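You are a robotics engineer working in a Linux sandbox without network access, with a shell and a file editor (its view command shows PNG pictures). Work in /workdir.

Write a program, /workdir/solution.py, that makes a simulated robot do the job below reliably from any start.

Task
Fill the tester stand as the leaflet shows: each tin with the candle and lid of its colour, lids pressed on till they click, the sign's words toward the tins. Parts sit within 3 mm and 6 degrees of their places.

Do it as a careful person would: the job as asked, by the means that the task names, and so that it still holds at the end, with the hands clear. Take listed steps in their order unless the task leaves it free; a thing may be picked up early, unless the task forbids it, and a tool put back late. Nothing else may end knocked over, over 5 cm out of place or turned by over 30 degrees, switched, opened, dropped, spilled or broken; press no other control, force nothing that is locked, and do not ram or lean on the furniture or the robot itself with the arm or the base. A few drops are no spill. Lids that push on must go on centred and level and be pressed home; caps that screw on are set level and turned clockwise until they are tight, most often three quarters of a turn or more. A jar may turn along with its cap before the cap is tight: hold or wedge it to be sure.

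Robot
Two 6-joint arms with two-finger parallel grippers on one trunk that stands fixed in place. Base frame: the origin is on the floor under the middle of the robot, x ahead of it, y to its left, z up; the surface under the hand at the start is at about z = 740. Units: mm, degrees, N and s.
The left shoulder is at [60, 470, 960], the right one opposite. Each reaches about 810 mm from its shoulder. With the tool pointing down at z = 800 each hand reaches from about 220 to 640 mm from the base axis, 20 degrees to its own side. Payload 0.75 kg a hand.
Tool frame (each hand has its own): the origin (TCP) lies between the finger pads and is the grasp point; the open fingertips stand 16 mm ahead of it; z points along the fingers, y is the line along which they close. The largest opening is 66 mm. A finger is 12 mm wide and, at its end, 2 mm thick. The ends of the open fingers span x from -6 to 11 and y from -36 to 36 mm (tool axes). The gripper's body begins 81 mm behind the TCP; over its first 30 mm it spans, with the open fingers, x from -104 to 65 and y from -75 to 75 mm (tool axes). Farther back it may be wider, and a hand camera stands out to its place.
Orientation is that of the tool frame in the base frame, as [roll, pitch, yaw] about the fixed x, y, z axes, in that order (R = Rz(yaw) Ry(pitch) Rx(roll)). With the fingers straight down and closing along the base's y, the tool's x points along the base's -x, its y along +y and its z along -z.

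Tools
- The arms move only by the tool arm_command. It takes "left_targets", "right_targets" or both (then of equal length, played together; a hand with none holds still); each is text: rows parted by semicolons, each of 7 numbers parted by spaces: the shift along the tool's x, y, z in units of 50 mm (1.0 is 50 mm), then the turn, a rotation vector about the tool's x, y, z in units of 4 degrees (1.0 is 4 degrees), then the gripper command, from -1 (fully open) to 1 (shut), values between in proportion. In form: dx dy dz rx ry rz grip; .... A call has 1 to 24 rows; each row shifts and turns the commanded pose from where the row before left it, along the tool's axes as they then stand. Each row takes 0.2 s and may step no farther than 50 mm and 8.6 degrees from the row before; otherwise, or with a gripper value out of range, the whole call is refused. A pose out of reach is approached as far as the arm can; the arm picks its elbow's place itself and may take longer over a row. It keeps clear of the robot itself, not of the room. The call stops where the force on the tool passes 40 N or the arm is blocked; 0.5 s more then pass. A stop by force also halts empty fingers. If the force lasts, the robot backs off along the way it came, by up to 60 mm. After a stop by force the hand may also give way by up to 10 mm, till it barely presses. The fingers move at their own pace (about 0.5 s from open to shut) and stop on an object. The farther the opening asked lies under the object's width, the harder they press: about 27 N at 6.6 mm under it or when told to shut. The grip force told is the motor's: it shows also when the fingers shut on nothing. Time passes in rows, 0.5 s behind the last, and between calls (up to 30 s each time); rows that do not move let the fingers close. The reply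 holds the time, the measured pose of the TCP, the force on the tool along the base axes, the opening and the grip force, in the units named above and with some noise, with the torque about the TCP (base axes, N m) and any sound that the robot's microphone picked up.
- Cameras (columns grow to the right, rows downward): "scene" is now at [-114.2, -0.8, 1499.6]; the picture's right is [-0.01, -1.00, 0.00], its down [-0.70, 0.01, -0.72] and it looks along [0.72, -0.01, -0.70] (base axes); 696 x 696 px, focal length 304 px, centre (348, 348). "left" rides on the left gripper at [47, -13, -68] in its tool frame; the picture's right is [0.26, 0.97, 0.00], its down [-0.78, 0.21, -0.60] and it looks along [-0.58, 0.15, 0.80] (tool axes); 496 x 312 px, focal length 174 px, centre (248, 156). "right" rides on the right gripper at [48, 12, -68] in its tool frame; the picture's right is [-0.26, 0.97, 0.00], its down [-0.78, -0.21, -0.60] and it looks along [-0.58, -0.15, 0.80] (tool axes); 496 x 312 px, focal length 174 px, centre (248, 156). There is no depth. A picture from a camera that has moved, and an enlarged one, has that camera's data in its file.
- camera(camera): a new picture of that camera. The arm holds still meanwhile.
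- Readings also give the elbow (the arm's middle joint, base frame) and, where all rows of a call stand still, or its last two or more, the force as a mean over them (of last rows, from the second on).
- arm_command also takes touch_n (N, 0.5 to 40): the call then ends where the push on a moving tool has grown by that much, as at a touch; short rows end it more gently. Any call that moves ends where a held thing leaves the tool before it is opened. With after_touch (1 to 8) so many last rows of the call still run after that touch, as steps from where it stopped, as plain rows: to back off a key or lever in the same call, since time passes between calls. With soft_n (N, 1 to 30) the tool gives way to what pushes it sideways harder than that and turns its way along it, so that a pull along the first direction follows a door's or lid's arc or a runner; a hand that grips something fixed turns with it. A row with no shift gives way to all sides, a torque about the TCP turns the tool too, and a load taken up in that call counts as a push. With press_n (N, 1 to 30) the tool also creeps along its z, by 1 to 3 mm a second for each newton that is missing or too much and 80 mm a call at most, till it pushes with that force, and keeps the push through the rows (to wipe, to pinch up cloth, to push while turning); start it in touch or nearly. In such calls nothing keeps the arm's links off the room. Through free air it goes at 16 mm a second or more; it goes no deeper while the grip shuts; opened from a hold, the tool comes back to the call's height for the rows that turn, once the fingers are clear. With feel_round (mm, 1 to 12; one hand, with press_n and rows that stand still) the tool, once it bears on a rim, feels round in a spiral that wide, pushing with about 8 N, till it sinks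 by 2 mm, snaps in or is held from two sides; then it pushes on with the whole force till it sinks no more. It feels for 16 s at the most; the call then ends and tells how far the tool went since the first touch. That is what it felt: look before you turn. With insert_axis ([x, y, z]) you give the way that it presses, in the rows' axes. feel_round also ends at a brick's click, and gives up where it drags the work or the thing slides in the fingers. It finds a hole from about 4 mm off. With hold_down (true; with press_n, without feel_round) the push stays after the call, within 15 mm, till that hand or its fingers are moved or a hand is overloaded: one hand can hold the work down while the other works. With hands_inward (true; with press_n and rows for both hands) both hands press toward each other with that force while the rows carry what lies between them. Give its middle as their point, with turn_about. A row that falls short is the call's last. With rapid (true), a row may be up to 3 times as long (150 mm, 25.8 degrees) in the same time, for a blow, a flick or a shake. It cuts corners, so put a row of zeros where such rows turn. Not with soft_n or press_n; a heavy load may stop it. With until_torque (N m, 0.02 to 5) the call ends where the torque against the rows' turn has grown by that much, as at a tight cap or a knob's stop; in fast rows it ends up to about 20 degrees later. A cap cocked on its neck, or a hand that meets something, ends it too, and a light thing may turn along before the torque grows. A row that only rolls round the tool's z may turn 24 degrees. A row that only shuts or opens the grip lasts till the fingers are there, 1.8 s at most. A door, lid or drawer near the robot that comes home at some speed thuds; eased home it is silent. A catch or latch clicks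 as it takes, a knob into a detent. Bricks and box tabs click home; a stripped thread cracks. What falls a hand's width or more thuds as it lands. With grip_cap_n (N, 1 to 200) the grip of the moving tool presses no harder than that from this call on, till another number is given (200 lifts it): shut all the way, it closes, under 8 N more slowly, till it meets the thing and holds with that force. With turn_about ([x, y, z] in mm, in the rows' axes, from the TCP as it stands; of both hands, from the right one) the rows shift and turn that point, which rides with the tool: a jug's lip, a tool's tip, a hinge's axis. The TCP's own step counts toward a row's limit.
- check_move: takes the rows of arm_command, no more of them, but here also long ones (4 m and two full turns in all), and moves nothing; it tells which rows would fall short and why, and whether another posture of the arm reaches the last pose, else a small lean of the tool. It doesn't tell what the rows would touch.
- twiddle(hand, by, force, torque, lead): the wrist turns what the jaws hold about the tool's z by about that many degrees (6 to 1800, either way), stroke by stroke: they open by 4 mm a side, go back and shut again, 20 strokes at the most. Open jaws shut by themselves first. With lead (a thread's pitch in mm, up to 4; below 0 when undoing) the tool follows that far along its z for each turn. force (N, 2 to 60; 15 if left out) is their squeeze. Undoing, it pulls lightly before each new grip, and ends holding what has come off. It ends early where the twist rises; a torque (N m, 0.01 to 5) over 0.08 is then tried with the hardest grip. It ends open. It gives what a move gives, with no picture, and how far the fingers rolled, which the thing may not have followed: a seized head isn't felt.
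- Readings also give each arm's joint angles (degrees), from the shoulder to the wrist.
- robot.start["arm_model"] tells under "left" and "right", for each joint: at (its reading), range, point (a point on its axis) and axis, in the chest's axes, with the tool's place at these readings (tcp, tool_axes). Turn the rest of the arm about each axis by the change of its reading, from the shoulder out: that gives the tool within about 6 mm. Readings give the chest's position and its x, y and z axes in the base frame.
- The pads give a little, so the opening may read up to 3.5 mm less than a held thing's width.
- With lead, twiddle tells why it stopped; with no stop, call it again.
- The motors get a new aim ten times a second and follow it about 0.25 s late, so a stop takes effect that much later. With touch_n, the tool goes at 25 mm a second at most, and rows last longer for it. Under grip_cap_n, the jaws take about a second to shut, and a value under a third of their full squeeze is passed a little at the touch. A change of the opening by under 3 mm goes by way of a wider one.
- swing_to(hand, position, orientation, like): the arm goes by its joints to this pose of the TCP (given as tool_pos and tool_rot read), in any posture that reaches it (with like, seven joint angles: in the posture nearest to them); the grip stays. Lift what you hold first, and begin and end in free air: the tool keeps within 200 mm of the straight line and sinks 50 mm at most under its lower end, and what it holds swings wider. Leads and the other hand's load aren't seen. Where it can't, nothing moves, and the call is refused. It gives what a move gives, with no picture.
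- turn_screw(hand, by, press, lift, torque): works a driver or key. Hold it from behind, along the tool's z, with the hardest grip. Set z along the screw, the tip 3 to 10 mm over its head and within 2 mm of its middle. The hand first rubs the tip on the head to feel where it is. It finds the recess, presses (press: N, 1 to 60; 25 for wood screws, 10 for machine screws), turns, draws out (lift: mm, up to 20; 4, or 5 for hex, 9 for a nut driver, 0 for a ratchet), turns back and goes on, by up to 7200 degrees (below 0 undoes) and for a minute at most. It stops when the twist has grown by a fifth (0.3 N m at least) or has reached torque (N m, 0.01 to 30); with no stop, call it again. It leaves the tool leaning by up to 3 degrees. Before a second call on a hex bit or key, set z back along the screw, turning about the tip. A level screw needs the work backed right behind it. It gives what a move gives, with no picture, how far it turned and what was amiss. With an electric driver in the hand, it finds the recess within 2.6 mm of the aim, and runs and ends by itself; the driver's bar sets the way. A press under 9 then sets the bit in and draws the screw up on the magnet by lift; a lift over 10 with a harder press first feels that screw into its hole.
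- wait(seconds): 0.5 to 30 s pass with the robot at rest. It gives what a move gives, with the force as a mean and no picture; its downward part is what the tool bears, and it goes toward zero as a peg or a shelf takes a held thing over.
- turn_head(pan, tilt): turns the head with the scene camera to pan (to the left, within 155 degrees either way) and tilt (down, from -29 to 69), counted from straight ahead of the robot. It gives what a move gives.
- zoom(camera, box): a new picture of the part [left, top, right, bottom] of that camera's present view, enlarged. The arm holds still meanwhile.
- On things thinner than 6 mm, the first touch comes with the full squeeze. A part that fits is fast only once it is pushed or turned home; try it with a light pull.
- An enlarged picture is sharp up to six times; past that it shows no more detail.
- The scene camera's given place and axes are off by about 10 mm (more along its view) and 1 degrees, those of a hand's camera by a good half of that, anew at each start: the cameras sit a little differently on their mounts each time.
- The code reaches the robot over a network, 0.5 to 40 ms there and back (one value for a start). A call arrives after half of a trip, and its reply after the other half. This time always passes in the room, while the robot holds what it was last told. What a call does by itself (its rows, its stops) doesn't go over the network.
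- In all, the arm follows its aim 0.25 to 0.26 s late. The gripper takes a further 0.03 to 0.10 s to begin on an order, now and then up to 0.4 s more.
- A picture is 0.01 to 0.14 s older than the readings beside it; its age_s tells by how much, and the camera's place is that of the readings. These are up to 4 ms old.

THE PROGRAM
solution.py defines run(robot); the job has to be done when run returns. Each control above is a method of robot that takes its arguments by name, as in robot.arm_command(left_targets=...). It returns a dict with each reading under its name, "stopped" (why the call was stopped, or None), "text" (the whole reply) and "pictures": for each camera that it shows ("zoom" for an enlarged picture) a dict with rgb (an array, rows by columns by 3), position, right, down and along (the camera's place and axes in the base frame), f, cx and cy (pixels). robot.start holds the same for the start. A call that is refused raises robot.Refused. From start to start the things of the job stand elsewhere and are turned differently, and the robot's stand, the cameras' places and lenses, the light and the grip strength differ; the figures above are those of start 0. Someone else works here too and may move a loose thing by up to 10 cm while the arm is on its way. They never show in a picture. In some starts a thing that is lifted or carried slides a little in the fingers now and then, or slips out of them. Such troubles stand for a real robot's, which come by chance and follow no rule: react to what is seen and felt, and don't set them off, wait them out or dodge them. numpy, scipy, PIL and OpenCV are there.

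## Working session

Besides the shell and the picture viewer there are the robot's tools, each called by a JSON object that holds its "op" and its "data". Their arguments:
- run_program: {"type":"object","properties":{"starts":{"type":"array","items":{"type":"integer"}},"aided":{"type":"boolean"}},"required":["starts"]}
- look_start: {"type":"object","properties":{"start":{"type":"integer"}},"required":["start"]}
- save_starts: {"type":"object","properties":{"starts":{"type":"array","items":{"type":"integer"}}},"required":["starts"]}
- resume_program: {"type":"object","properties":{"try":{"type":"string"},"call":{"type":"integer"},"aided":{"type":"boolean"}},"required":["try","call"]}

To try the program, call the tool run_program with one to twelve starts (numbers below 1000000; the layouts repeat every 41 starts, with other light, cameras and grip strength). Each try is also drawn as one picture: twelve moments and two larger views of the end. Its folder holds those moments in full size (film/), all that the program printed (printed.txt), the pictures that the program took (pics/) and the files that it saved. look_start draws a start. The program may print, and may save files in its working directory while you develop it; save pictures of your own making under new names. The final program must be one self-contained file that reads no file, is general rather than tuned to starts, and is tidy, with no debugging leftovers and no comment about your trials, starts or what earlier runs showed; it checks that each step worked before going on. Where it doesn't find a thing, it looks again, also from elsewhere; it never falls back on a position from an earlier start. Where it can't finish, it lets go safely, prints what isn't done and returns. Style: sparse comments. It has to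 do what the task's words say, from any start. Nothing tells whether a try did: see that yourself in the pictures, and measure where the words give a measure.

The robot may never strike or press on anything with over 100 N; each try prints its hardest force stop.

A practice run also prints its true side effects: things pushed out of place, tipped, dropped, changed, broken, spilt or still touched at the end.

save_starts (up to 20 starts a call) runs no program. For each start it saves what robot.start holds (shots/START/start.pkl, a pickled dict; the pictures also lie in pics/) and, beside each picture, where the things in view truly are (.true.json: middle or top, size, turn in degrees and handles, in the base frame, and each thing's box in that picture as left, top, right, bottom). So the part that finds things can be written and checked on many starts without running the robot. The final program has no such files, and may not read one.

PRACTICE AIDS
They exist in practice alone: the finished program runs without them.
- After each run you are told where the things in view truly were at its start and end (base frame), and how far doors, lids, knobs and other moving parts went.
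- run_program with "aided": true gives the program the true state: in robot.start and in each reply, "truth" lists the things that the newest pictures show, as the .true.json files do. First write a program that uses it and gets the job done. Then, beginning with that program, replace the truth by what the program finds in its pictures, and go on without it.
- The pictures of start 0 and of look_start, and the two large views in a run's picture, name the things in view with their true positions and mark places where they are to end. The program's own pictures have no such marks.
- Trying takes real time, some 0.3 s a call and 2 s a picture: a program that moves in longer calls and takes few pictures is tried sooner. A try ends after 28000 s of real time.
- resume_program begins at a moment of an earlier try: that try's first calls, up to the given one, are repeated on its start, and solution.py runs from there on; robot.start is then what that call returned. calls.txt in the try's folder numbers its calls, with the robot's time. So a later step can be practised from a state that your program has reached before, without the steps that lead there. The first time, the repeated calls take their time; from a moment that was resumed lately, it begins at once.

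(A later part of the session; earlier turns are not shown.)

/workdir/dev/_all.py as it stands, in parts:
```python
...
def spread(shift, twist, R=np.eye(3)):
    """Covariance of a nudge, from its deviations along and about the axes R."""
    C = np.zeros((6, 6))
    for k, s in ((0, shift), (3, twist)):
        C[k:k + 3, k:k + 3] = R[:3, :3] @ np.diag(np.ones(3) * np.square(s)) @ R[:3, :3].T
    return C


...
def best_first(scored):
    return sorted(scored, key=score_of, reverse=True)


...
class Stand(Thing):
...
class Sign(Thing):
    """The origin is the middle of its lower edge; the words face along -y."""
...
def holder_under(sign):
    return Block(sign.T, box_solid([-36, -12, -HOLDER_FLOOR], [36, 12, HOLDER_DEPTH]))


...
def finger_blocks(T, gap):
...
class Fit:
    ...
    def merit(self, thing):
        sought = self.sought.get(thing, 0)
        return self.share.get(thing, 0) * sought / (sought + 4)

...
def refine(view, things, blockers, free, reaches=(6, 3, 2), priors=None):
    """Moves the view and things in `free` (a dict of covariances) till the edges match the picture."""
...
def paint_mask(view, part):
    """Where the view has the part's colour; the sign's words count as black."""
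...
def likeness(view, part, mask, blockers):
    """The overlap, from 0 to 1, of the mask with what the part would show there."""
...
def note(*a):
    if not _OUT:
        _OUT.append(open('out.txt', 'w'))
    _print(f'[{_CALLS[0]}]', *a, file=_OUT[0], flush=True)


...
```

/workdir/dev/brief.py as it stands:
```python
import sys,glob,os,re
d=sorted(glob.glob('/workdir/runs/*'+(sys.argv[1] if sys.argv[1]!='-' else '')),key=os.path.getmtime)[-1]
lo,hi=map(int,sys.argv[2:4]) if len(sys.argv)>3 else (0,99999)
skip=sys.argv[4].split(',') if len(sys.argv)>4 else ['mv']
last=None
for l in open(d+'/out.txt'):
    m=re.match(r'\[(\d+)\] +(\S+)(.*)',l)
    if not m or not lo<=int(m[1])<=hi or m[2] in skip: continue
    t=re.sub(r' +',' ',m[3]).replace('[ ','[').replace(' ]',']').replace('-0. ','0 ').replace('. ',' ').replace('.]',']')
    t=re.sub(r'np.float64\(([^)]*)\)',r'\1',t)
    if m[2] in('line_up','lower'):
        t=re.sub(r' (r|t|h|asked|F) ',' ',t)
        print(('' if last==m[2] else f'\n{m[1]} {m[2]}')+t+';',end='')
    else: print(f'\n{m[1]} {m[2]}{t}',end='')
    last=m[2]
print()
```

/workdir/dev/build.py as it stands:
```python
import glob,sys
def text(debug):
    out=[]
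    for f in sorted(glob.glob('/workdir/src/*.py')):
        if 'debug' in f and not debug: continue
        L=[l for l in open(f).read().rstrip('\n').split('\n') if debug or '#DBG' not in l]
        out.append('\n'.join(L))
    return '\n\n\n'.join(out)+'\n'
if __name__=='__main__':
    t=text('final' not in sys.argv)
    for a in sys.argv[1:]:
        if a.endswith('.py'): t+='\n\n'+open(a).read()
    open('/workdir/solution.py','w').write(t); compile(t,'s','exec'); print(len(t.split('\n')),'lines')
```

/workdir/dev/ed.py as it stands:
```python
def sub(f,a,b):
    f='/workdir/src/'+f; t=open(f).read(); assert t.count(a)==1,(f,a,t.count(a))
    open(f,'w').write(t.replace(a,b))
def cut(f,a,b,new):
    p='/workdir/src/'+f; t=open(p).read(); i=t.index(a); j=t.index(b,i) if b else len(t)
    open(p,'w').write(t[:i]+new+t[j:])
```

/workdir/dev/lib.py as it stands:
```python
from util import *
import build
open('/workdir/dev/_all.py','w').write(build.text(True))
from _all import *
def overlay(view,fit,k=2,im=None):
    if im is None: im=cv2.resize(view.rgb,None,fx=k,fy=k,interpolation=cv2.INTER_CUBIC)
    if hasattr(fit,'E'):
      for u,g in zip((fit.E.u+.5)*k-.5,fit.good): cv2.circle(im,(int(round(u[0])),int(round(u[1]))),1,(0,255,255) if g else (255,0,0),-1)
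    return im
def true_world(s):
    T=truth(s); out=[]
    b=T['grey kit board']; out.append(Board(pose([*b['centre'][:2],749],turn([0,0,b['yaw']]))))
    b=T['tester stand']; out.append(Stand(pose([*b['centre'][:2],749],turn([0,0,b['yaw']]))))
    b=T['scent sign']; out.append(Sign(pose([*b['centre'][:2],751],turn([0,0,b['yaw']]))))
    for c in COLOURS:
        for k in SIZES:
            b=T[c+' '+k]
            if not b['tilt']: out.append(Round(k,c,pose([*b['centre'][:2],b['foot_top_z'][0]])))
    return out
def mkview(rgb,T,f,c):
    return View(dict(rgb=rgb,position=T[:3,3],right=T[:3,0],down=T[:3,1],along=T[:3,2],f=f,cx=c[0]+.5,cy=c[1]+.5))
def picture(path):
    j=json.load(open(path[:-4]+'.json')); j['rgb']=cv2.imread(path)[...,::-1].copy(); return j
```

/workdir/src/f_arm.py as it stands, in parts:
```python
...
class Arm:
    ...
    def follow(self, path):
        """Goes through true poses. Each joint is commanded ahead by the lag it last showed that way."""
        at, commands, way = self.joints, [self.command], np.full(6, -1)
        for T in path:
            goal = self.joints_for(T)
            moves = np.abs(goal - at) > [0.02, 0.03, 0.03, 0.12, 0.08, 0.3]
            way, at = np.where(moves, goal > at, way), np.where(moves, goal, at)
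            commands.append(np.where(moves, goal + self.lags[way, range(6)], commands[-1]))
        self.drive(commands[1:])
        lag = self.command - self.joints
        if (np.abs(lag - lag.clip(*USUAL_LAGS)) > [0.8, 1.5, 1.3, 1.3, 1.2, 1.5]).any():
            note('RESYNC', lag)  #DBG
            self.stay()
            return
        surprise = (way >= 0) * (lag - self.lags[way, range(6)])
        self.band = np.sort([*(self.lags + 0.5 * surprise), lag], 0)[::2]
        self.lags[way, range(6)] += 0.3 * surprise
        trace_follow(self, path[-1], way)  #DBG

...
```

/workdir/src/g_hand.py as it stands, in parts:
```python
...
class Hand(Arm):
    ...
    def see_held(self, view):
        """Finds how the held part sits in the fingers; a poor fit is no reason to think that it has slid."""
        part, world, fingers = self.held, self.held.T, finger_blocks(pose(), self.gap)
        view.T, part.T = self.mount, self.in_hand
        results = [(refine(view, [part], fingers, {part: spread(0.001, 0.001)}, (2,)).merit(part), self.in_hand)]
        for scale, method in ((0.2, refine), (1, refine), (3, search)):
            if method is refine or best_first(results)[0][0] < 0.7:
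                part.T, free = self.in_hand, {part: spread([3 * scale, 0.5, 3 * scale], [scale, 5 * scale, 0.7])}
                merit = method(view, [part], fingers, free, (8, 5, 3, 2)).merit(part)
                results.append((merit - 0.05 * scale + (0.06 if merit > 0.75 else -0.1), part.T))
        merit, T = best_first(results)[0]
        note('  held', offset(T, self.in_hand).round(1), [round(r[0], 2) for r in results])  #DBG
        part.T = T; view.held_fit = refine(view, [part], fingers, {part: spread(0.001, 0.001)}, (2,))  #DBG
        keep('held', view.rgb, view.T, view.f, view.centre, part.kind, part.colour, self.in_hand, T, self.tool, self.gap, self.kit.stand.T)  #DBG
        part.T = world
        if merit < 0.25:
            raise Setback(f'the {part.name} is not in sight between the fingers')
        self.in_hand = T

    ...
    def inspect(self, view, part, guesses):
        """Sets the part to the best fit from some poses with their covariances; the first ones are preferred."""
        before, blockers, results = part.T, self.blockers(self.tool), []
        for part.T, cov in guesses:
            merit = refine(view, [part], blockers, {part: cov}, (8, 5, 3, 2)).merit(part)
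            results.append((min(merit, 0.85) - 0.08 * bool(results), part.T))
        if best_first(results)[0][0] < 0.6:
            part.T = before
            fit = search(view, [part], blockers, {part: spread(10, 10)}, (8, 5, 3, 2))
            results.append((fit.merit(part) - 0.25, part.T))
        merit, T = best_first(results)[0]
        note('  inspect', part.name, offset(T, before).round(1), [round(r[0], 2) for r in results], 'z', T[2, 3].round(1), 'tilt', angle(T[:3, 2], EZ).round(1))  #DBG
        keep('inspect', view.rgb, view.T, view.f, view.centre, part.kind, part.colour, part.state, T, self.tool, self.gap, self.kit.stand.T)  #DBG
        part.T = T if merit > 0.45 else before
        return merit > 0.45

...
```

View /workdir/dev/m.png

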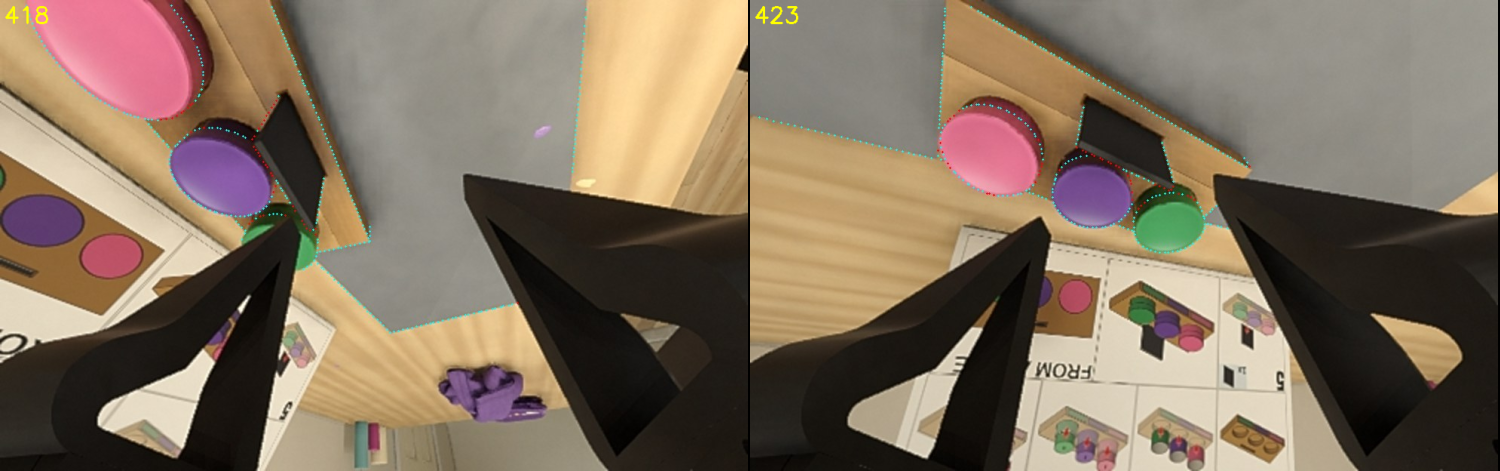

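```bash
cd /workdir; cat src/d_scene.py
```

```text
# The face's normal and distance from the middle, the radius of its marks and their least contrast.
MARKED_FACES = {'sign': (-EY, 2, 20, 0.45), 'candle': (EZ, 12, 5, 0.08), 'lid': (-EZ, 6, 25, 0.14)}


def plan_view(view, mask, z, step):
    """A grid on the plane at height z, and the mask's values there."""
    x, y = np.meshgrid(np.arange(150, 1000, step), np.arange(-750, 750, step), indexing='ij')
    X = np.dstack([x, y, np.full(x.shape, z)])
    u = view.project(X)
    plan = sample(mask.astype(np.float32), u)
    plan[~view.contains(u)] = 0
    return X, plan


def correlate(image, kernel):
    return cv2.filter2D(image, -1, kernel.astype(np.float32), borderType=cv2.BORDER_CONSTANT)


def edge_field(image):
    """Edge directions as the cosine and sine of twice their angle, fading where there is no edge."""
    gx, gy = np.gradient(np.atleast_3d(image).astype(np.float32), axis=(0, 1))
    strength = (gx * gx + gy * gy).sum(2) + 100
    return [cv2.GaussianBlur(f.sum(2) / strength, (0, 0), 0.8) for f in (gx * gx - gy * gy, 2 * gx * gy)]


def blobs(mask, least):
    count, labels, stats, _ = cv2.connectedComponentsWithStats(mask.astype(np.uint8))
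    return [np.argwhere(labels == k)[:, ::-1] for k in range(1, count) if stats[k, cv2.CC_STAT_AREA] >= least]


def guess_board(view, step=8):
    X, plan = plan_view(view, view.masks[GREY] * (view.value > 80), BOARD_Z, step)
    grid = step * np.dstack(np.mgrid[-45:46, -45:46])
    found = []
    for yaw in range(-120, -59, 2):
        R = turn(yaw * EZ)
        outside = (np.abs(grid @ R[:2, :2]) - BOARD_HALF).max(-1)
        inner, outer = outside < 0, (outside > step) & (outside < 3 * step)
        score = correlate(plan, inner / inner.sum() - outer / outer.sum())
        found.append((score.max(), pose(X.reshape(-1, 3)[score.argmax()], R)))
    return Board(best_first(found)[0][1])


def find_board(view):
    """Finds the board and corrects the view's pose by it."""
    board, given = guess_board(view), view.T
    refine(view, [board], [], {board: spread([20, 20, 0.01], [0.01, 0.01, 3])}, (12, 8))
    fit = refine(view, [board], [], {view: spread([8, 8, 16], 1.0, view.T)}, (12, 8, 4, 2, 2))
    if not fit.found(board, 0.4):
        raise Setback('the kit board is not in sight')
    back = nudged(view.T, offset(given, view.T) * [1, 1, 0, 0, 0, 1]) @ inv(view.T)
    board.T, view.T = back @ board.T, back @ view.T
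    return board


def stand_guesses(view, board, step=3):
    X, plan = plan_view(view, view.image, BOARD_Z + STAND_TOP - 1, step)
    field = edge_field(plan)
    near = (np.abs(apply(inv(board.T), X)[..., :2]) < BOARD_HALF + 60).all(-1)
    grid = step * np.dstack(np.mgrid[-42:43, -42:43])
    found = []
    for yaw in range(0, 360, 4):
        R = turn(yaw * EZ)
        local = grid @ R[:2, :2]
        depth = np.min([(STAND_HALF - np.abs(local)).min(-1), (np.abs(local - [0, SLOT_Y]) - SLOT_HALF).max(-1)]
                       + [norm(local - p) - POCKET_RADIUS for p in POCKETS.values()], 0)
        score = near * sum(map(correlate, field, edge_field(30 * np.clip(depth / step, -1, 1))))
        found.append((score.max(), pose(X.reshape(-1, 3)[score.argmax()] - (STAND_TOP - 1) * EZ, R)))
    return [T for _, T in best_first(found)[:5]]


def find_stand(view, board, stand, load=(), blockers=()):
    """Sets the pose of the stand, which may already carry some parts."""
    things, before = [stand, *load], stand.T
    blockers = [*blockers, *things]
    guesses = stand_guesses(view, board)
    if load:
        guesses += rough_poses(view, things, things, stand, spread([50, 50, 0.1], [0.1, 0.1, 20]), 4000)
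    results = []
    for stand.T in guesses:
        for reaches in ((8, 6, 4, 3), (5, 3, 2)):
            fit = refine(view, things, blockers, {stand: spread([6, 6, 0.5], [1, 1, 3])}, reaches)
        results.append((fit.total() / (sum(fit.sought.values()) + 20), stand.T))
    share, stand.T = best_first(results)[0]
    note('find_stand', [round(r[0], 2) for r in results])  #DBG
    if share < 0.45:
        stand.T = before
        raise Setback('the stand is not in sight')
    if not may_tip(board, stand):
        stand.T = pose([*stand.p[:2], BOARD_Z], align(stand.axis, EZ) @ stand.T[:3, :3])


def find_leaflet(view, board):
    """The leaflet as a wall behind the board, if there is one."""
    X, pale = plan_view(view, (view.sat < 0.29) & (view.value > 150), TABLE_Z, 3)
    Y = apply(inv(board.T), X)
    pale = (pale > 0.5) & (Y[..., 1] > BOARD_HALF[1] + 5) & (Y[..., 1] < BOARD_HALF[1] + 280) & (abs(Y[..., 0]) < 420)
    patch = max(blobs(pale, 1500), key=len, default=None)
    if patch is None:
        return None
    hull = cv2.approxPolyDP(cv2.convexHull(X[patch[:, 1], patch[:, 0], :2].astype(np.float32)), 8, True)[:, 0]
    sides = [(a, b) for a, b in zip(hull, np.roll(hull, 1, 0)) if abs(a[1] - b[1]) > 200]
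    if not sides:
        return None
    a, b = min(sides, key=lambda s: s[0][0] + s[1][0])
    yaw, half = -np.degrees(np.arctan((a[0] - b[0]) / (a[1] - b[1]))), norm(a - b) / 2
    solid = box_solid([0, -half, 0], [200, half, 270])
    solid[3, :3] = turn(12 * EY) @ -EX
    return Block(pose([*(a + b) / 2, TABLE_Z], turn(yaw * EZ)), solid)


def past_edge(board, p):
    """How far a point lies outside the board, and which way that is."""
    local = apply(inv(board.T), p)[:2]
    beyond = np.abs(local) - BOARD_HALF
    way = np.sign(local) * (unit(beyond) if beyond.min() > 0 else beyond == beyond.max())
    return norm(beyond) if beyond.min() > 0 else beyond.max(), board.T[:3, :2] @ way


def may_tip(board, stand):
    return max(past_edge(board, p)[0] for p in apply(stand.T, list(itertools.product(*zip(*stand.corners))))) > 38


def resting_poses(part, board):
    """How the part may lie with its middle about where it is now, as poses with their covariances."""
    middle, on_side = part.middle, abs(part.axis[2]) < 0.5
    out, way = past_edge(board, middle)
    rise = part.lying_rise if on_side else part.height / 2 + HOLDER_FLOOR * (part.kind == 'sign')
    R = align(part.axis, part.axis * ([1, 1, 0] if on_side else EZ)) @ part.T[:3, :3]
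    if part.kind == 'sign' and on_side:
        R = align(R[:, 1], R[:, 1] * EZ) @ R
    spin = 15 if on_side or part.kind == 'sign' else 0.1
    poses = [(part.centred([*middle[:2], z + rise], R), spread([4, 4, 0.005], [0.005, 0.005, spin]))
             for z, fits in ((BOARD_Z, out < 5), (TABLE_Z, out > part.radius - 6)) if fits]
    if -8 < out < part.radius + 4:
        tilt = np.arcsin((BOARD_Z - TABLE_Z) / min(part.radius + out - 0.2 * rise, 2 * part.radius))
        z = TABLE_Z + part.radius * np.sin(tilt) + rise * np.cos(tilt)
        tipped = turn(np.degrees(tilt) * np.cross(EZ, way)) @ R
        poses.append((part.centred([*middle[:2], z], tipped), spread([4, 4, 0.7], [3, 3, spin])))
    return poses


def window(view, part, margin):
    """Pixels round the part, and points behind it on their rays."""
    distance = norm(part.middle - view.T[:3, 3])
    n = int((np.hypot(part.radius, part.height / 2) + margin) * view.f / distance * 1.15)
    u = np.dstack(np.mgrid[-n:n + 1, -n:n + 1][::-1]) + np.round(view.project(part.middle))
    return u, view.T[:3, 3] + view.rays(u).reshape(-1, 3) * (distance + 100)


def paint_mask(view, part):
    """Where the view has the part's colour; the sign's words count as black."""
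    kernel = np.ones((int(3.3 * view.f / (view.T[2, 3] - TABLE_Z)) * 2 + 1,) * 2)
    if part.kind == 'sign':
        return cv2.morphologyEx(view.masks[DARK], cv2.MORPH_CLOSE, kernel, iterations=2)
    pure = cv2.medianBlur(view.pure[part.material].astype(np.uint8), 3)
    return view.masks[part.material] * cv2.dilate(pure, kernel, iterations=2)


def likeness(view, part, mask, blockers):
    """The overlap, from 0 to 1, of the mask with what the part would show there."""
    u, X = window(view, part, 8)
    eye = view.T[:3, 3]
    near = part.hides(eye, X, 6.0)
    X, seen = X[near], sample(mask, u).ravel()[near] > 0.5
    drawn = part.painted(eye, X)
    shows = drawn | ~part.hides(eye, X)
    for b in blockers:
        shows &= ~b.hides(eye, X - (100 + part.radius) * unit(X - eye))
    return (drawn & seen & shows).sum() / max(((drawn | seen) & shows).sum(), 0.25 * drawn.sum(), 1)


def stray_paint(view, part, board, others):
    """The part's colour where nothing known accounts for it: as a mask, and as patches of a likely size."""
    eye, mask = view.T[:3, 3], paint_mask(view, part)
    pixels = np.argwhere(mask > 0)[:, ::-1]
    X = view.on_plane(pixels, TABLE_Z)
    known = (view.rays(pixels)[:, 2] > 0) | (np.abs(apply(inv(board.T), X)[:, :2]) > BOARD_HALF + 260).any(1)
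    for t in others:
        if t.material in (part.material, ANY):
            known |= t.hides(eye, X, 1.0)
        elif t.kind == 'block':
            known |= t.hides(eye, X - 45 * unit(X - eye))
    mask[pixels[known, 1], pixels[known, 0]] = 0
    areas = [(len(patch) * (norm(view.on_plane(patch.mean(0), BOARD_Z + 20) - eye) / view.f) ** 2, patch)
             for patch in blobs(mask, 15)]
    return mask, [patch for area, patch in best_first(areas) if 120 < area < 12000]


def standing_poses(view, part, board, others):
    """Poses at which the view may show the part standing free, with a merit from 0 to 1 for each."""
    eye, found = view.T[:3, 3], []
    mask, patches = stray_paint(view, part, board, others)
    for patch in patches:
        middle = view.on_plane(patch.mean(0), BOARD_Z + part.height / 2)
        part.T = part.centred(middle, board.T)
        u, X = window(view, part, 6)
        drawn = part.painted(eye, X)
        kernel = (0.9 * drawn + 0.7 * part.hides(eye, X) - 0.6 * part.hides(eye, X, 4.0)) / max(drawn.sum(), 1)
        lo, hi = np.maximum(patch.min(0) - len(u), 0), patch.max(0) + len(u)
        score = correlate(mask[lo[1]:hi[1], lo[0]:hi[0]], kernel.reshape(u.shape[:2]))
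        peaks = np.argwhere((score > 0.15) & (score == cv2.dilate(score, np.ones((len(u) // 2,) * 2))))
        guesses = [(score[y, x], lo + [x, y]) for y, x in peaks if norm(patch - lo - [x, y]).min() < len(u) / 3]
        for _, pixel in best_first(guesses)[:2]:
            part.T = part.centred(view.on_plane(pixel, middle[2] - 3), board.T)
            for part.T, cov in resting_poses(part, board):
                part.T = rest = shifted(part.T, view.on_plane(pixel, part.middle[2]) - part.middle)
                for reaches in ((5, 4), (3, 2)):
                    fit = refine(view, [part], others + [holder_under(part)] * (part.kind == 'sign'), {part: cov}, reaches)
                free = all(t.distance(apply(part.T, part.points + 5 * EZ)).min() > -4 for t in others if t.kind == 'stand')
                if free and fit.found(part, 0.3, 8):
                    rests = np.exp(-(angle(part.axis, rest[:3, 2]) / 15) ** 2)
                    found.append((rests * fit.share[part] * likeness(view, part, mask, others), part.T))
    return found


class Silhouette:
    """Rates poses near the part's present one by how well it would cover its stray paint in a view."""

    def __init__(self, view, part, board, others):
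        self.view, self.part, self.eye = view, part, view.T[:3, 3]
        u, X = window(view, part, 45)
        hidden = np.mean([np.any([b.hides(self.eye, X - back * unit(X - self.eye)) for b in others], 0) for back in (85, 125)], 0)
        against = (1 - sample(paint_mask(view, part), u)) * (1 - hidden.reshape(u.shape[:2]))
        gain = (sample(stray_paint(view, part, board, others)[0], u) - against) * view.contains(u) / len(u) ** 2
        self.corner, self.gain = u[0, 0], gain.astype(np.float32)

    def enclosed(self, u):
        return np.vdot(self.gain, cv2.fillConvexPoly(np.zeros_like(self.gain), cv2.convexHull(u), 1))

    def rate(self, T):
        X = apply(T, self.part.points)
        u = (self.view.project(X) - self.corner).round().astype(np.int32)
        open_to_view = self.part.kind == 'tin' and (self.eye - X[-1]) @ T[:3, 2] > 0
        return self.enclosed(u) - (self.enclosed(u[len(u) // 2:]) if open_to_view else 0)


def tumbled_poses(part, silhouettes):
    """Poses of any attitude near the part's present one that suit the silhouettes."""
    random = np.random.default_rng(0)

    def rated(middle, R):
        T = part.centred(middle, R)
        return sum(s.rate(T) for s in silhouettes), middle, R

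    starts = [rated(random.normal(part.middle, 14), R) for R in Rotation.from_quat(random.normal(size=(1500, 4))).as_matrix()]
    poses = []
    for best in best_first(starts)[:10]:
        for size in np.geomspace(5, 0.6, 400):
            best = best_first([best, rated(random.normal(best[1], size), turn(random.normal(0, 3 * size, 3)) @ best[2])])[0]
        poses.append(part.centred(*best[1:]))
    return poses


def match_face(view, part, blockers):
    """Turns the part over if need be. Its outline is the same either way, but the sign's words,
    a candle's wick and a lid's hollow show on one face only."""
    normal, depth, radius, contrast = MARKED_FACES[part.kind]
    eye, centre = view.T[:3, 3], pose(part.middle, part.T)
    facing = np.sign(apply(inv(centre), eye) @ normal) * normal
    disc = np.vstack([radius * share ** 0.5 * RING for share in np.linspace(0, 1, 20)]) @ align(EZ, abs(normal)).T
    X = apply(centre, disc + depth * facing)
    shows = view.contains(view.project(X)) & ~np.any([b.hides(eye, X, 1.5) for b in blockers], 0)
    if shows.mean() < 0.6 or angle(eye - X[0], centre[:3, :3] @ facing) > 72:
        return
    detail = sample(cv2.morphologyEx(np.log(view.image.sum(2) + 60), cv2.MORPH_GRADIENT, None), view.project(X[shows]))
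    marked = np.percentile(detail, 90) > contrast
    R = turn(180 * (EZ if normal[1] else EX) * (marked != (facing @ normal > 0)))
    if normal[1] and marked and np.cov(detail, disc[shows, 2])[0, 1] < 0:
        R = R @ turn(180 * EY)
    note('FLIP' if R.trace() < 2 else '  face', part.name, round(np.percentile(detail, 90), 2), round(np.cov(detail, disc[shows, 2])[0, 1], 2))  #DBG
    part.T = part.centred(part.middle, centre[:3, :3] @ R)
```

```bash
cd /workdir/dev; cat > t28.py <<'E'
from lib import *
import pickle,glob,sys
out={}
for r in sum([sorted(glob.glob(f'/workdir/runs/{a}*')) for a in sys.argv[1:]],[]):
    try: f=open(r+'/inspect.pkl','rb')
    except: continue
    while 1:
        try: n,rgb,VT,fl,c,kind,colour,state,T,tool,gap,ST=pickle.load(f)
        except EOFError: break
        if kind!='sign': continue
        v=mkview(rgb,VT,fl,c); p=Sign(T); B=finger_blocks(tool,gap)+[Stand(ST)]+([holder_under(p)] if state=='loose' else [])
        m=refine(v,[p],B+[p],{p:spread(.001,.001)},(2,)).merit(p)
        out.setdefault(state,[]).append('%s@%d %.2f/%.2f'%(r[-2:],n,m,likeness(v,p,paint_mask(v,p),finger_blocks(tool,gap))))
for k,v in out.items(): print(k,', '.join(v))
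E
python3 t28.py 034 033 029
```

```text
loose 19@278 0.92/0.28, 19@280 0.92/0.36, 19@286 0.94/0.29, 21@281 0.84/0.76, 21@283 0.90/0.86, 21@288 0.79/0.70, 22@290 0.93/0.33, 22@292 0.95/0.40, 22@297 0.95/0.35, 25@339 0.93/0.11, 25@341 0.92/0.56, 25@347 0.86/0.46, 26@435 0.95/0.67, 26@437 0.86/0.83, 26@442 0.92/0.63, 27@296 0.91/0.91, 27@298 0.83/0.95, 27@304 0.91/0.83, 30@287 0.86/0.81, 30@289 0.93/0.89, 30@295 0.95/0.83, 53@390 0.67/0.65, 53@392 0.79/0.82, 53@397 0.76/0.71, 42@380 0.77/0.79, 42@382 0.88/0.86, 42@388 0.85/0.70, 45@281 0.94/0.38, 45@283 0.94/0.41, 45@288 0.95/0.36, 47@616 0.75/0.37, 47@619 0.83/0.26, 47@621 0.88/0.45, 47@626 0.87/0.44, 47@644 0.87/0.38, 47@650 0.82/0.80, 47@653 0.79/0.80, 47@655 0.75/0.88, 47@662 0.87/0.75, 48@335 0.95/0.32, 48@337 0.95/0.36, 48@343 0.96/0.28, 48@370 0.69/0.25, 48@410 0.47/0.02, 48@509 0.61/0.11, 12@290 0.68/0.54, 12@292 0.77/0.80, 12@298 0.73/0.72, 13@333 0.75/0.62, 13@335 0.88/0.83, 13@340 0.78/0.69, 14@299 0.83/0.74, 14@301 0.91/0.87, 14@307 0.85/0.68, 15@287 0.90/0.40, 15@289 0.90/0.49, 15@298 0.94/0.34, 15@319 0.89/0.55, 15@321 0.92/0.52, 15@329 0.88/0.43, 17@273 0.92/0.18, 17@275 0.92/0.30, 17@280 0.79/0.30, 17@302 0.79/0.35, 17@304 0.88/0.42, 17@307 0.89/0.40, 17@309 0.90/0.45, 17@319 0.92/0.43, 17@341 0.81/0.51, 17@343 0.93/0.50, 17@346 0.86/0.49, 17@348 0.92/0.51, 17@354 0.93/0.45, 17@377 0.88/0.24, 17@379 0.90/0.44, 17@386 0.94/0.47, 18@429 0.75/0.70, 18@431 0.86/0.87, 18@437 0.78/0.70, t8@333 0.83/0.86, t8@336 0.86/0.95, t8@338 0.94/0.98, t8@343 0.92/0.82
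seated 19@306 0.64/0.50, 21@310 0.72/0.81, 22@322 0.76/0.49, 25@368 0.72/0.74, 26@464 0.74/0.79, 27@324 0.64/0.95, 30@319 0.88/0.96, 53@418 0.42/0.76, 53@423 0.54/0.83, 42@416 0.93/0.41, 45@314 0.71/0.55, 47@642 0.45/0.44, 47@681 0.74/0.79, 48@358 0.16/0.11, 48@377 0.34/0.00, 48@386 0.42/0.01, 48@395 0.16/0.11, 48@418 0.31/0.00, 48@427 0.38/0.00, 48@436 0.12/0.07, 48@445 0.18/0.08, 48@454 0.15/0.07, 48@463 0.16/0.08, 48@473 0.17/0.08, 48@482 0.17/0.07, 48@491 0.17/0.08, 48@500 0.14/0.08, 48@516 0.17/0.08, 12@316 0.57/0.62, 13@360 0.70/0.64, 14@325 0.69/0.80, 15@316 0.90/0.51, 15@347 0.88/0.49, 17@299 0.79/0.37, 17@338 0.77/0.44, 17@374 0.90/0.42, 17@404 0.84/0.35, 18@456 0.69/0.76, t8@362 0.67/0.97
```

```bash
cd /workdir/dev; python3 - <<'E'
from ed import *
sub('g_hand.py',"""        merit, T = best_first(results)[0]
        note('  inspect'""","""        merit, part.T = best_first(results)[0]
        if part.kind == 'sign':
            merit += 0.3 * likeness(view, part, paint_mask(view, part), finger_blocks(self.tool, self.gap)) - 0.05
        T = part.T  #DBG
        note('  inspect'""")
sub('g_hand.py',"""        part.T = T if merit > 0.45 else before
        return merit > 0.45""","""        if merit <= 0.45:
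            part.T = before
        return merit > 0.45""")
E
python3 brief.py 034_start30 90 100 like,survey,face,askew,look | cut -c1-200;  python3 brief.py 034_start53 229 236 like,survey,face,askew,look | cut -c1-200; python3 brief.py 034_start19 288 306 mv,like,survey,face | cut -c1-300; python3 brief.py 034_start26 25 42 mv,like,survey,face | cut -c1-300
```

```text
90 gripped 50.8 [-0.46 0 -0.43]
91 mv l [302.5 207.7 796.9] err [1.8 -1.3 3.7 -0.5 -0.9 0.1] F [3 -2 -2] gap 50.8 --+++- lag [-0.05 -2 -0.01 0.18 0.57 -0.15] q [-35 19 29 -27 47 141]
92 held [-0.6 0 -0.1 0.5 -1.5 -0.1] [0.69, 0.6, 0.77]
92 PUT green tin True
94 mv l [490.9 -44.8 818.2] err [1.3 1.6 -3.8 0.5 0.3 0.1] F [3 -2 2] gap 50.8 -+++-- lag [-0.25 -0.77 0.58 -0.03 -0.68 -0.02] q [-50 56 -43 1 49 2]
95 held [0.2 0 0.1 0 0 -0.3] [0.83, 0.88, 0.85]
96 RESYNC [-0.22 -1.15 1.64 0.22 -1.5 -0.25]
97 mv l [489.2 -44.3 798] err [0 0 0 0 0 0] F [-2 1 1] gap 50.8 ..... lag [0 -0.48 -0.21 -0.1 0.09 0.1] q [-50 57 -41 1 47 2]
98 held [0.5 -0.1 -0.1 0 0.6 -0.1] [0.72, 0.85, 0.83]
98 line_up -3.1 0.1 0.7;
99 mv l [489.9 -45.3 794.3] err [0 0 0 0 0 0] F [-8 10 1] gap 50.8 ..... lag [0.07 -0.45 -1.13 -0.01 0.31 0.1] q [-50 59 -43 1 48 2]
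99 line_up -2.3 0.2 -3.0;
100 mv l [491.1 -46.1 791.1] err [0 0 0 0 0 0] F [2 -5 1] gap 50.8 ..... lag [0.05 -0.49 -0.12 0.02 -0.04 0.08] q [-50 59 -43 1 47 2]
100 line_up -0.7 0.6 -6.2;

229 mv r [296.4 -600.4 987.4] err [0.4 -0.3 2.4 -0.4 -0.5 0] F [1 -1 3] gap 66.1 -++--- lag [-0.23 0.12 0.17 0.02 -0.29 -0.19] q [-26 -13 25 -2 77 -26]
229 PICK purple candle left 24
230 mv l [576.7 132.4 803.3] err [-2.4 3.1 -4.6 0.6 0.9 0.2] F [-4 3 1] gap 65.6 -++--+ lag [-0.18 -0.37 -0.2 -0.09 -0.97 0.01] q [-32 49 -27 0 45 -1]
231 inspect purple candle [0 0 0 0 0 -0] [0.85, 0.77] z 749.0 tilt 0.0
232 RESYNC [-0.1 -0.74 0.7 -0.13 -1.53 0.18]
233 mv l [578 130 778.6] err [0 0 0 0 0 0] F [0 -1 1] gap 65.6 ..... lag [0.03 -0.39 0.02 -0.09 0.22 0.1] q [-33 51 -27 0 42 -2]
234 inspect purple candle [0 0 0 0 0 -0] [0.85, 0.77] z 749.0 tilt 0.0
234 line_up -1.8 0.3 0.2; -1.8 0.3 14.9;
235 mv l [580.2 128.9 771.4] err [0 0 0 0 0 0] F [-7 5 1] gap 65.6 ..... lag [-0.2 -0.33 -0.82 0.04 0.31 -0.21] q [-33 53 -29 0 44 -2]
235 line_up 0.8 0.1 8.1;
236 mv l [579.1 128.1 764.2] err [0 0 0 0 0 0] F [-6 5 2] gap 65.6 ..... lag [-0.1 -0.39 -0.71 0.05 -0.21 -0.13] q [-33 54 -30 0 44 -2]
236 line_up 0.3 -1.1 0.9;

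289 held [0.1 -0.4 0 -0.1 0 -0.3] [0.26, 0.94, 0.91]
289 look r [-0.2 -0.1 0 0 0 0] 112 0.99
289 PUT sign True
291 held [0 0 0.1 0 0.1 -0] [0.88, 0.93, 0.9]
291 look r [0.6 0 -0.1 0.1 0 0.1] 196 0.97 stand [0 0.3 0 0 0 0.1] 45 0.99
293 held [-0.1 -0.1 0 0 0.2 -0.1] [0.84, 0.9, 0.85]
293 look r [0 0 -0.2 -0.1 0 0.1] 186 0.93 stand [0 0.1 0 0 0 -0.4] 35 0.86
293 askew [-0.36 0.21 0.4]
293 line_up -0.3 0.2 7.2; -0.6 0.2 1.5; -1.3 0.2 -1.8; -0.2 0.8 -2.2; -0.2 0.7 -2.3;
298 lower 0.8 0.3 14.2 11.2 2.5; 2.8 0.5 14.0 7.7 3.5;
301 !! {'stopped': 'stopped in row 2 (right hand): it sank and bears again, or is held from two sides; the commanded pose is now the measured one', 'the right tool went since the first touch': [-0.7, 0.6, -12.8], 'stopped in row 2 (right hand)': 'it sank and bears again, or is held from two sides; t
302 felt [3.52 2.45 0] 1.000260500884366
302 lowered 1.0 
306 look r [0.1 0.6 0.1 0 0.1 0] 324 0.88 stand [0.2 0.4 0 0 0 0.3] 68 0.99
306 inspect sign [-0.1 -0.1 0 0 0 -0] [0.64, 0.6] z 759.0 tilt 0.0
306 CHECK sign True [0.1 0 0]

25 held [-0.2 0.3 0.1 0 0.1 0.1] [0.75, 0.92, 0.88]
25 look l [0.5 -0.6 0.4 -0.1 0.2 0] 58 0.94
25 PUT pink tin True
28 held [0.3 -0.1 0.1 0 0.3 -0.1] [0.8, 0.93, 0.89]
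28 look l [-0.5 0.2 0.3 0.2 0.1 -0.1] 122 1.0 stand [-0.3 0.1 0 0 0 -0] 108 1.0
30 held [0.1 0 -0.1 0 0.1 0] [0.89, 0.93, 0.89]
30 look l [0 0.1 -0.2 0.1 0 0] 142 0.99 stand [0.1 -0.2 0 0 0 -0.2] 142 0.99
30 askew [0.59 0.38 0.08]
30 line_up -0.9 0.6 6.0; -1.3 0.2 0.8; -2.3 0.7 -3.4; 0.2 1.6 -4.1; 0.4 -0.1 -4.0;
35 lower 0.5 -0.7 9.8 7.5 0.1; 1.1 -0.6 9.7 4.0 3.7;
38 !! {'stopped': 'stopped in row 2 (left hand): it sank and bears again, or is held from two sides; the commanded pose is now the measured one', 'the left tool went since the first touch': [1.0, -1.2, -9.4], 'stopped in row 2 (left hand)': 'it sank and bears again, or is held from two sides; the co
39 felt [3.06 -0.32 0] -0.09788837526750882
39 lowered -0.1 
42 look l [-0.8 0.9 -0.5 -0.4 -0.1 -0.1] 261 0.94 stand [0.2 -0.2 0 0 0 0.5] 145 0.99
42 inspect pink tin [0.1 -0.4 -0.1 0 0 -0] [0.85, 0.77] z 760.9 tilt 0.1
42 CHECK pink tin True [0.4 -0.1 0.1]
```

```bash
cd /workdir/dev; python3 - <<'E'
from ed import *
sub('f_arm.py',"[0.8, 1.5, 1.3, 1.3, 1.2, 1.5]","[1, 1.8, 2, 1.8, 2, 2]")
E
python3 build.py; cp -r ../src ../src_036
```

```text
1929 lines
```

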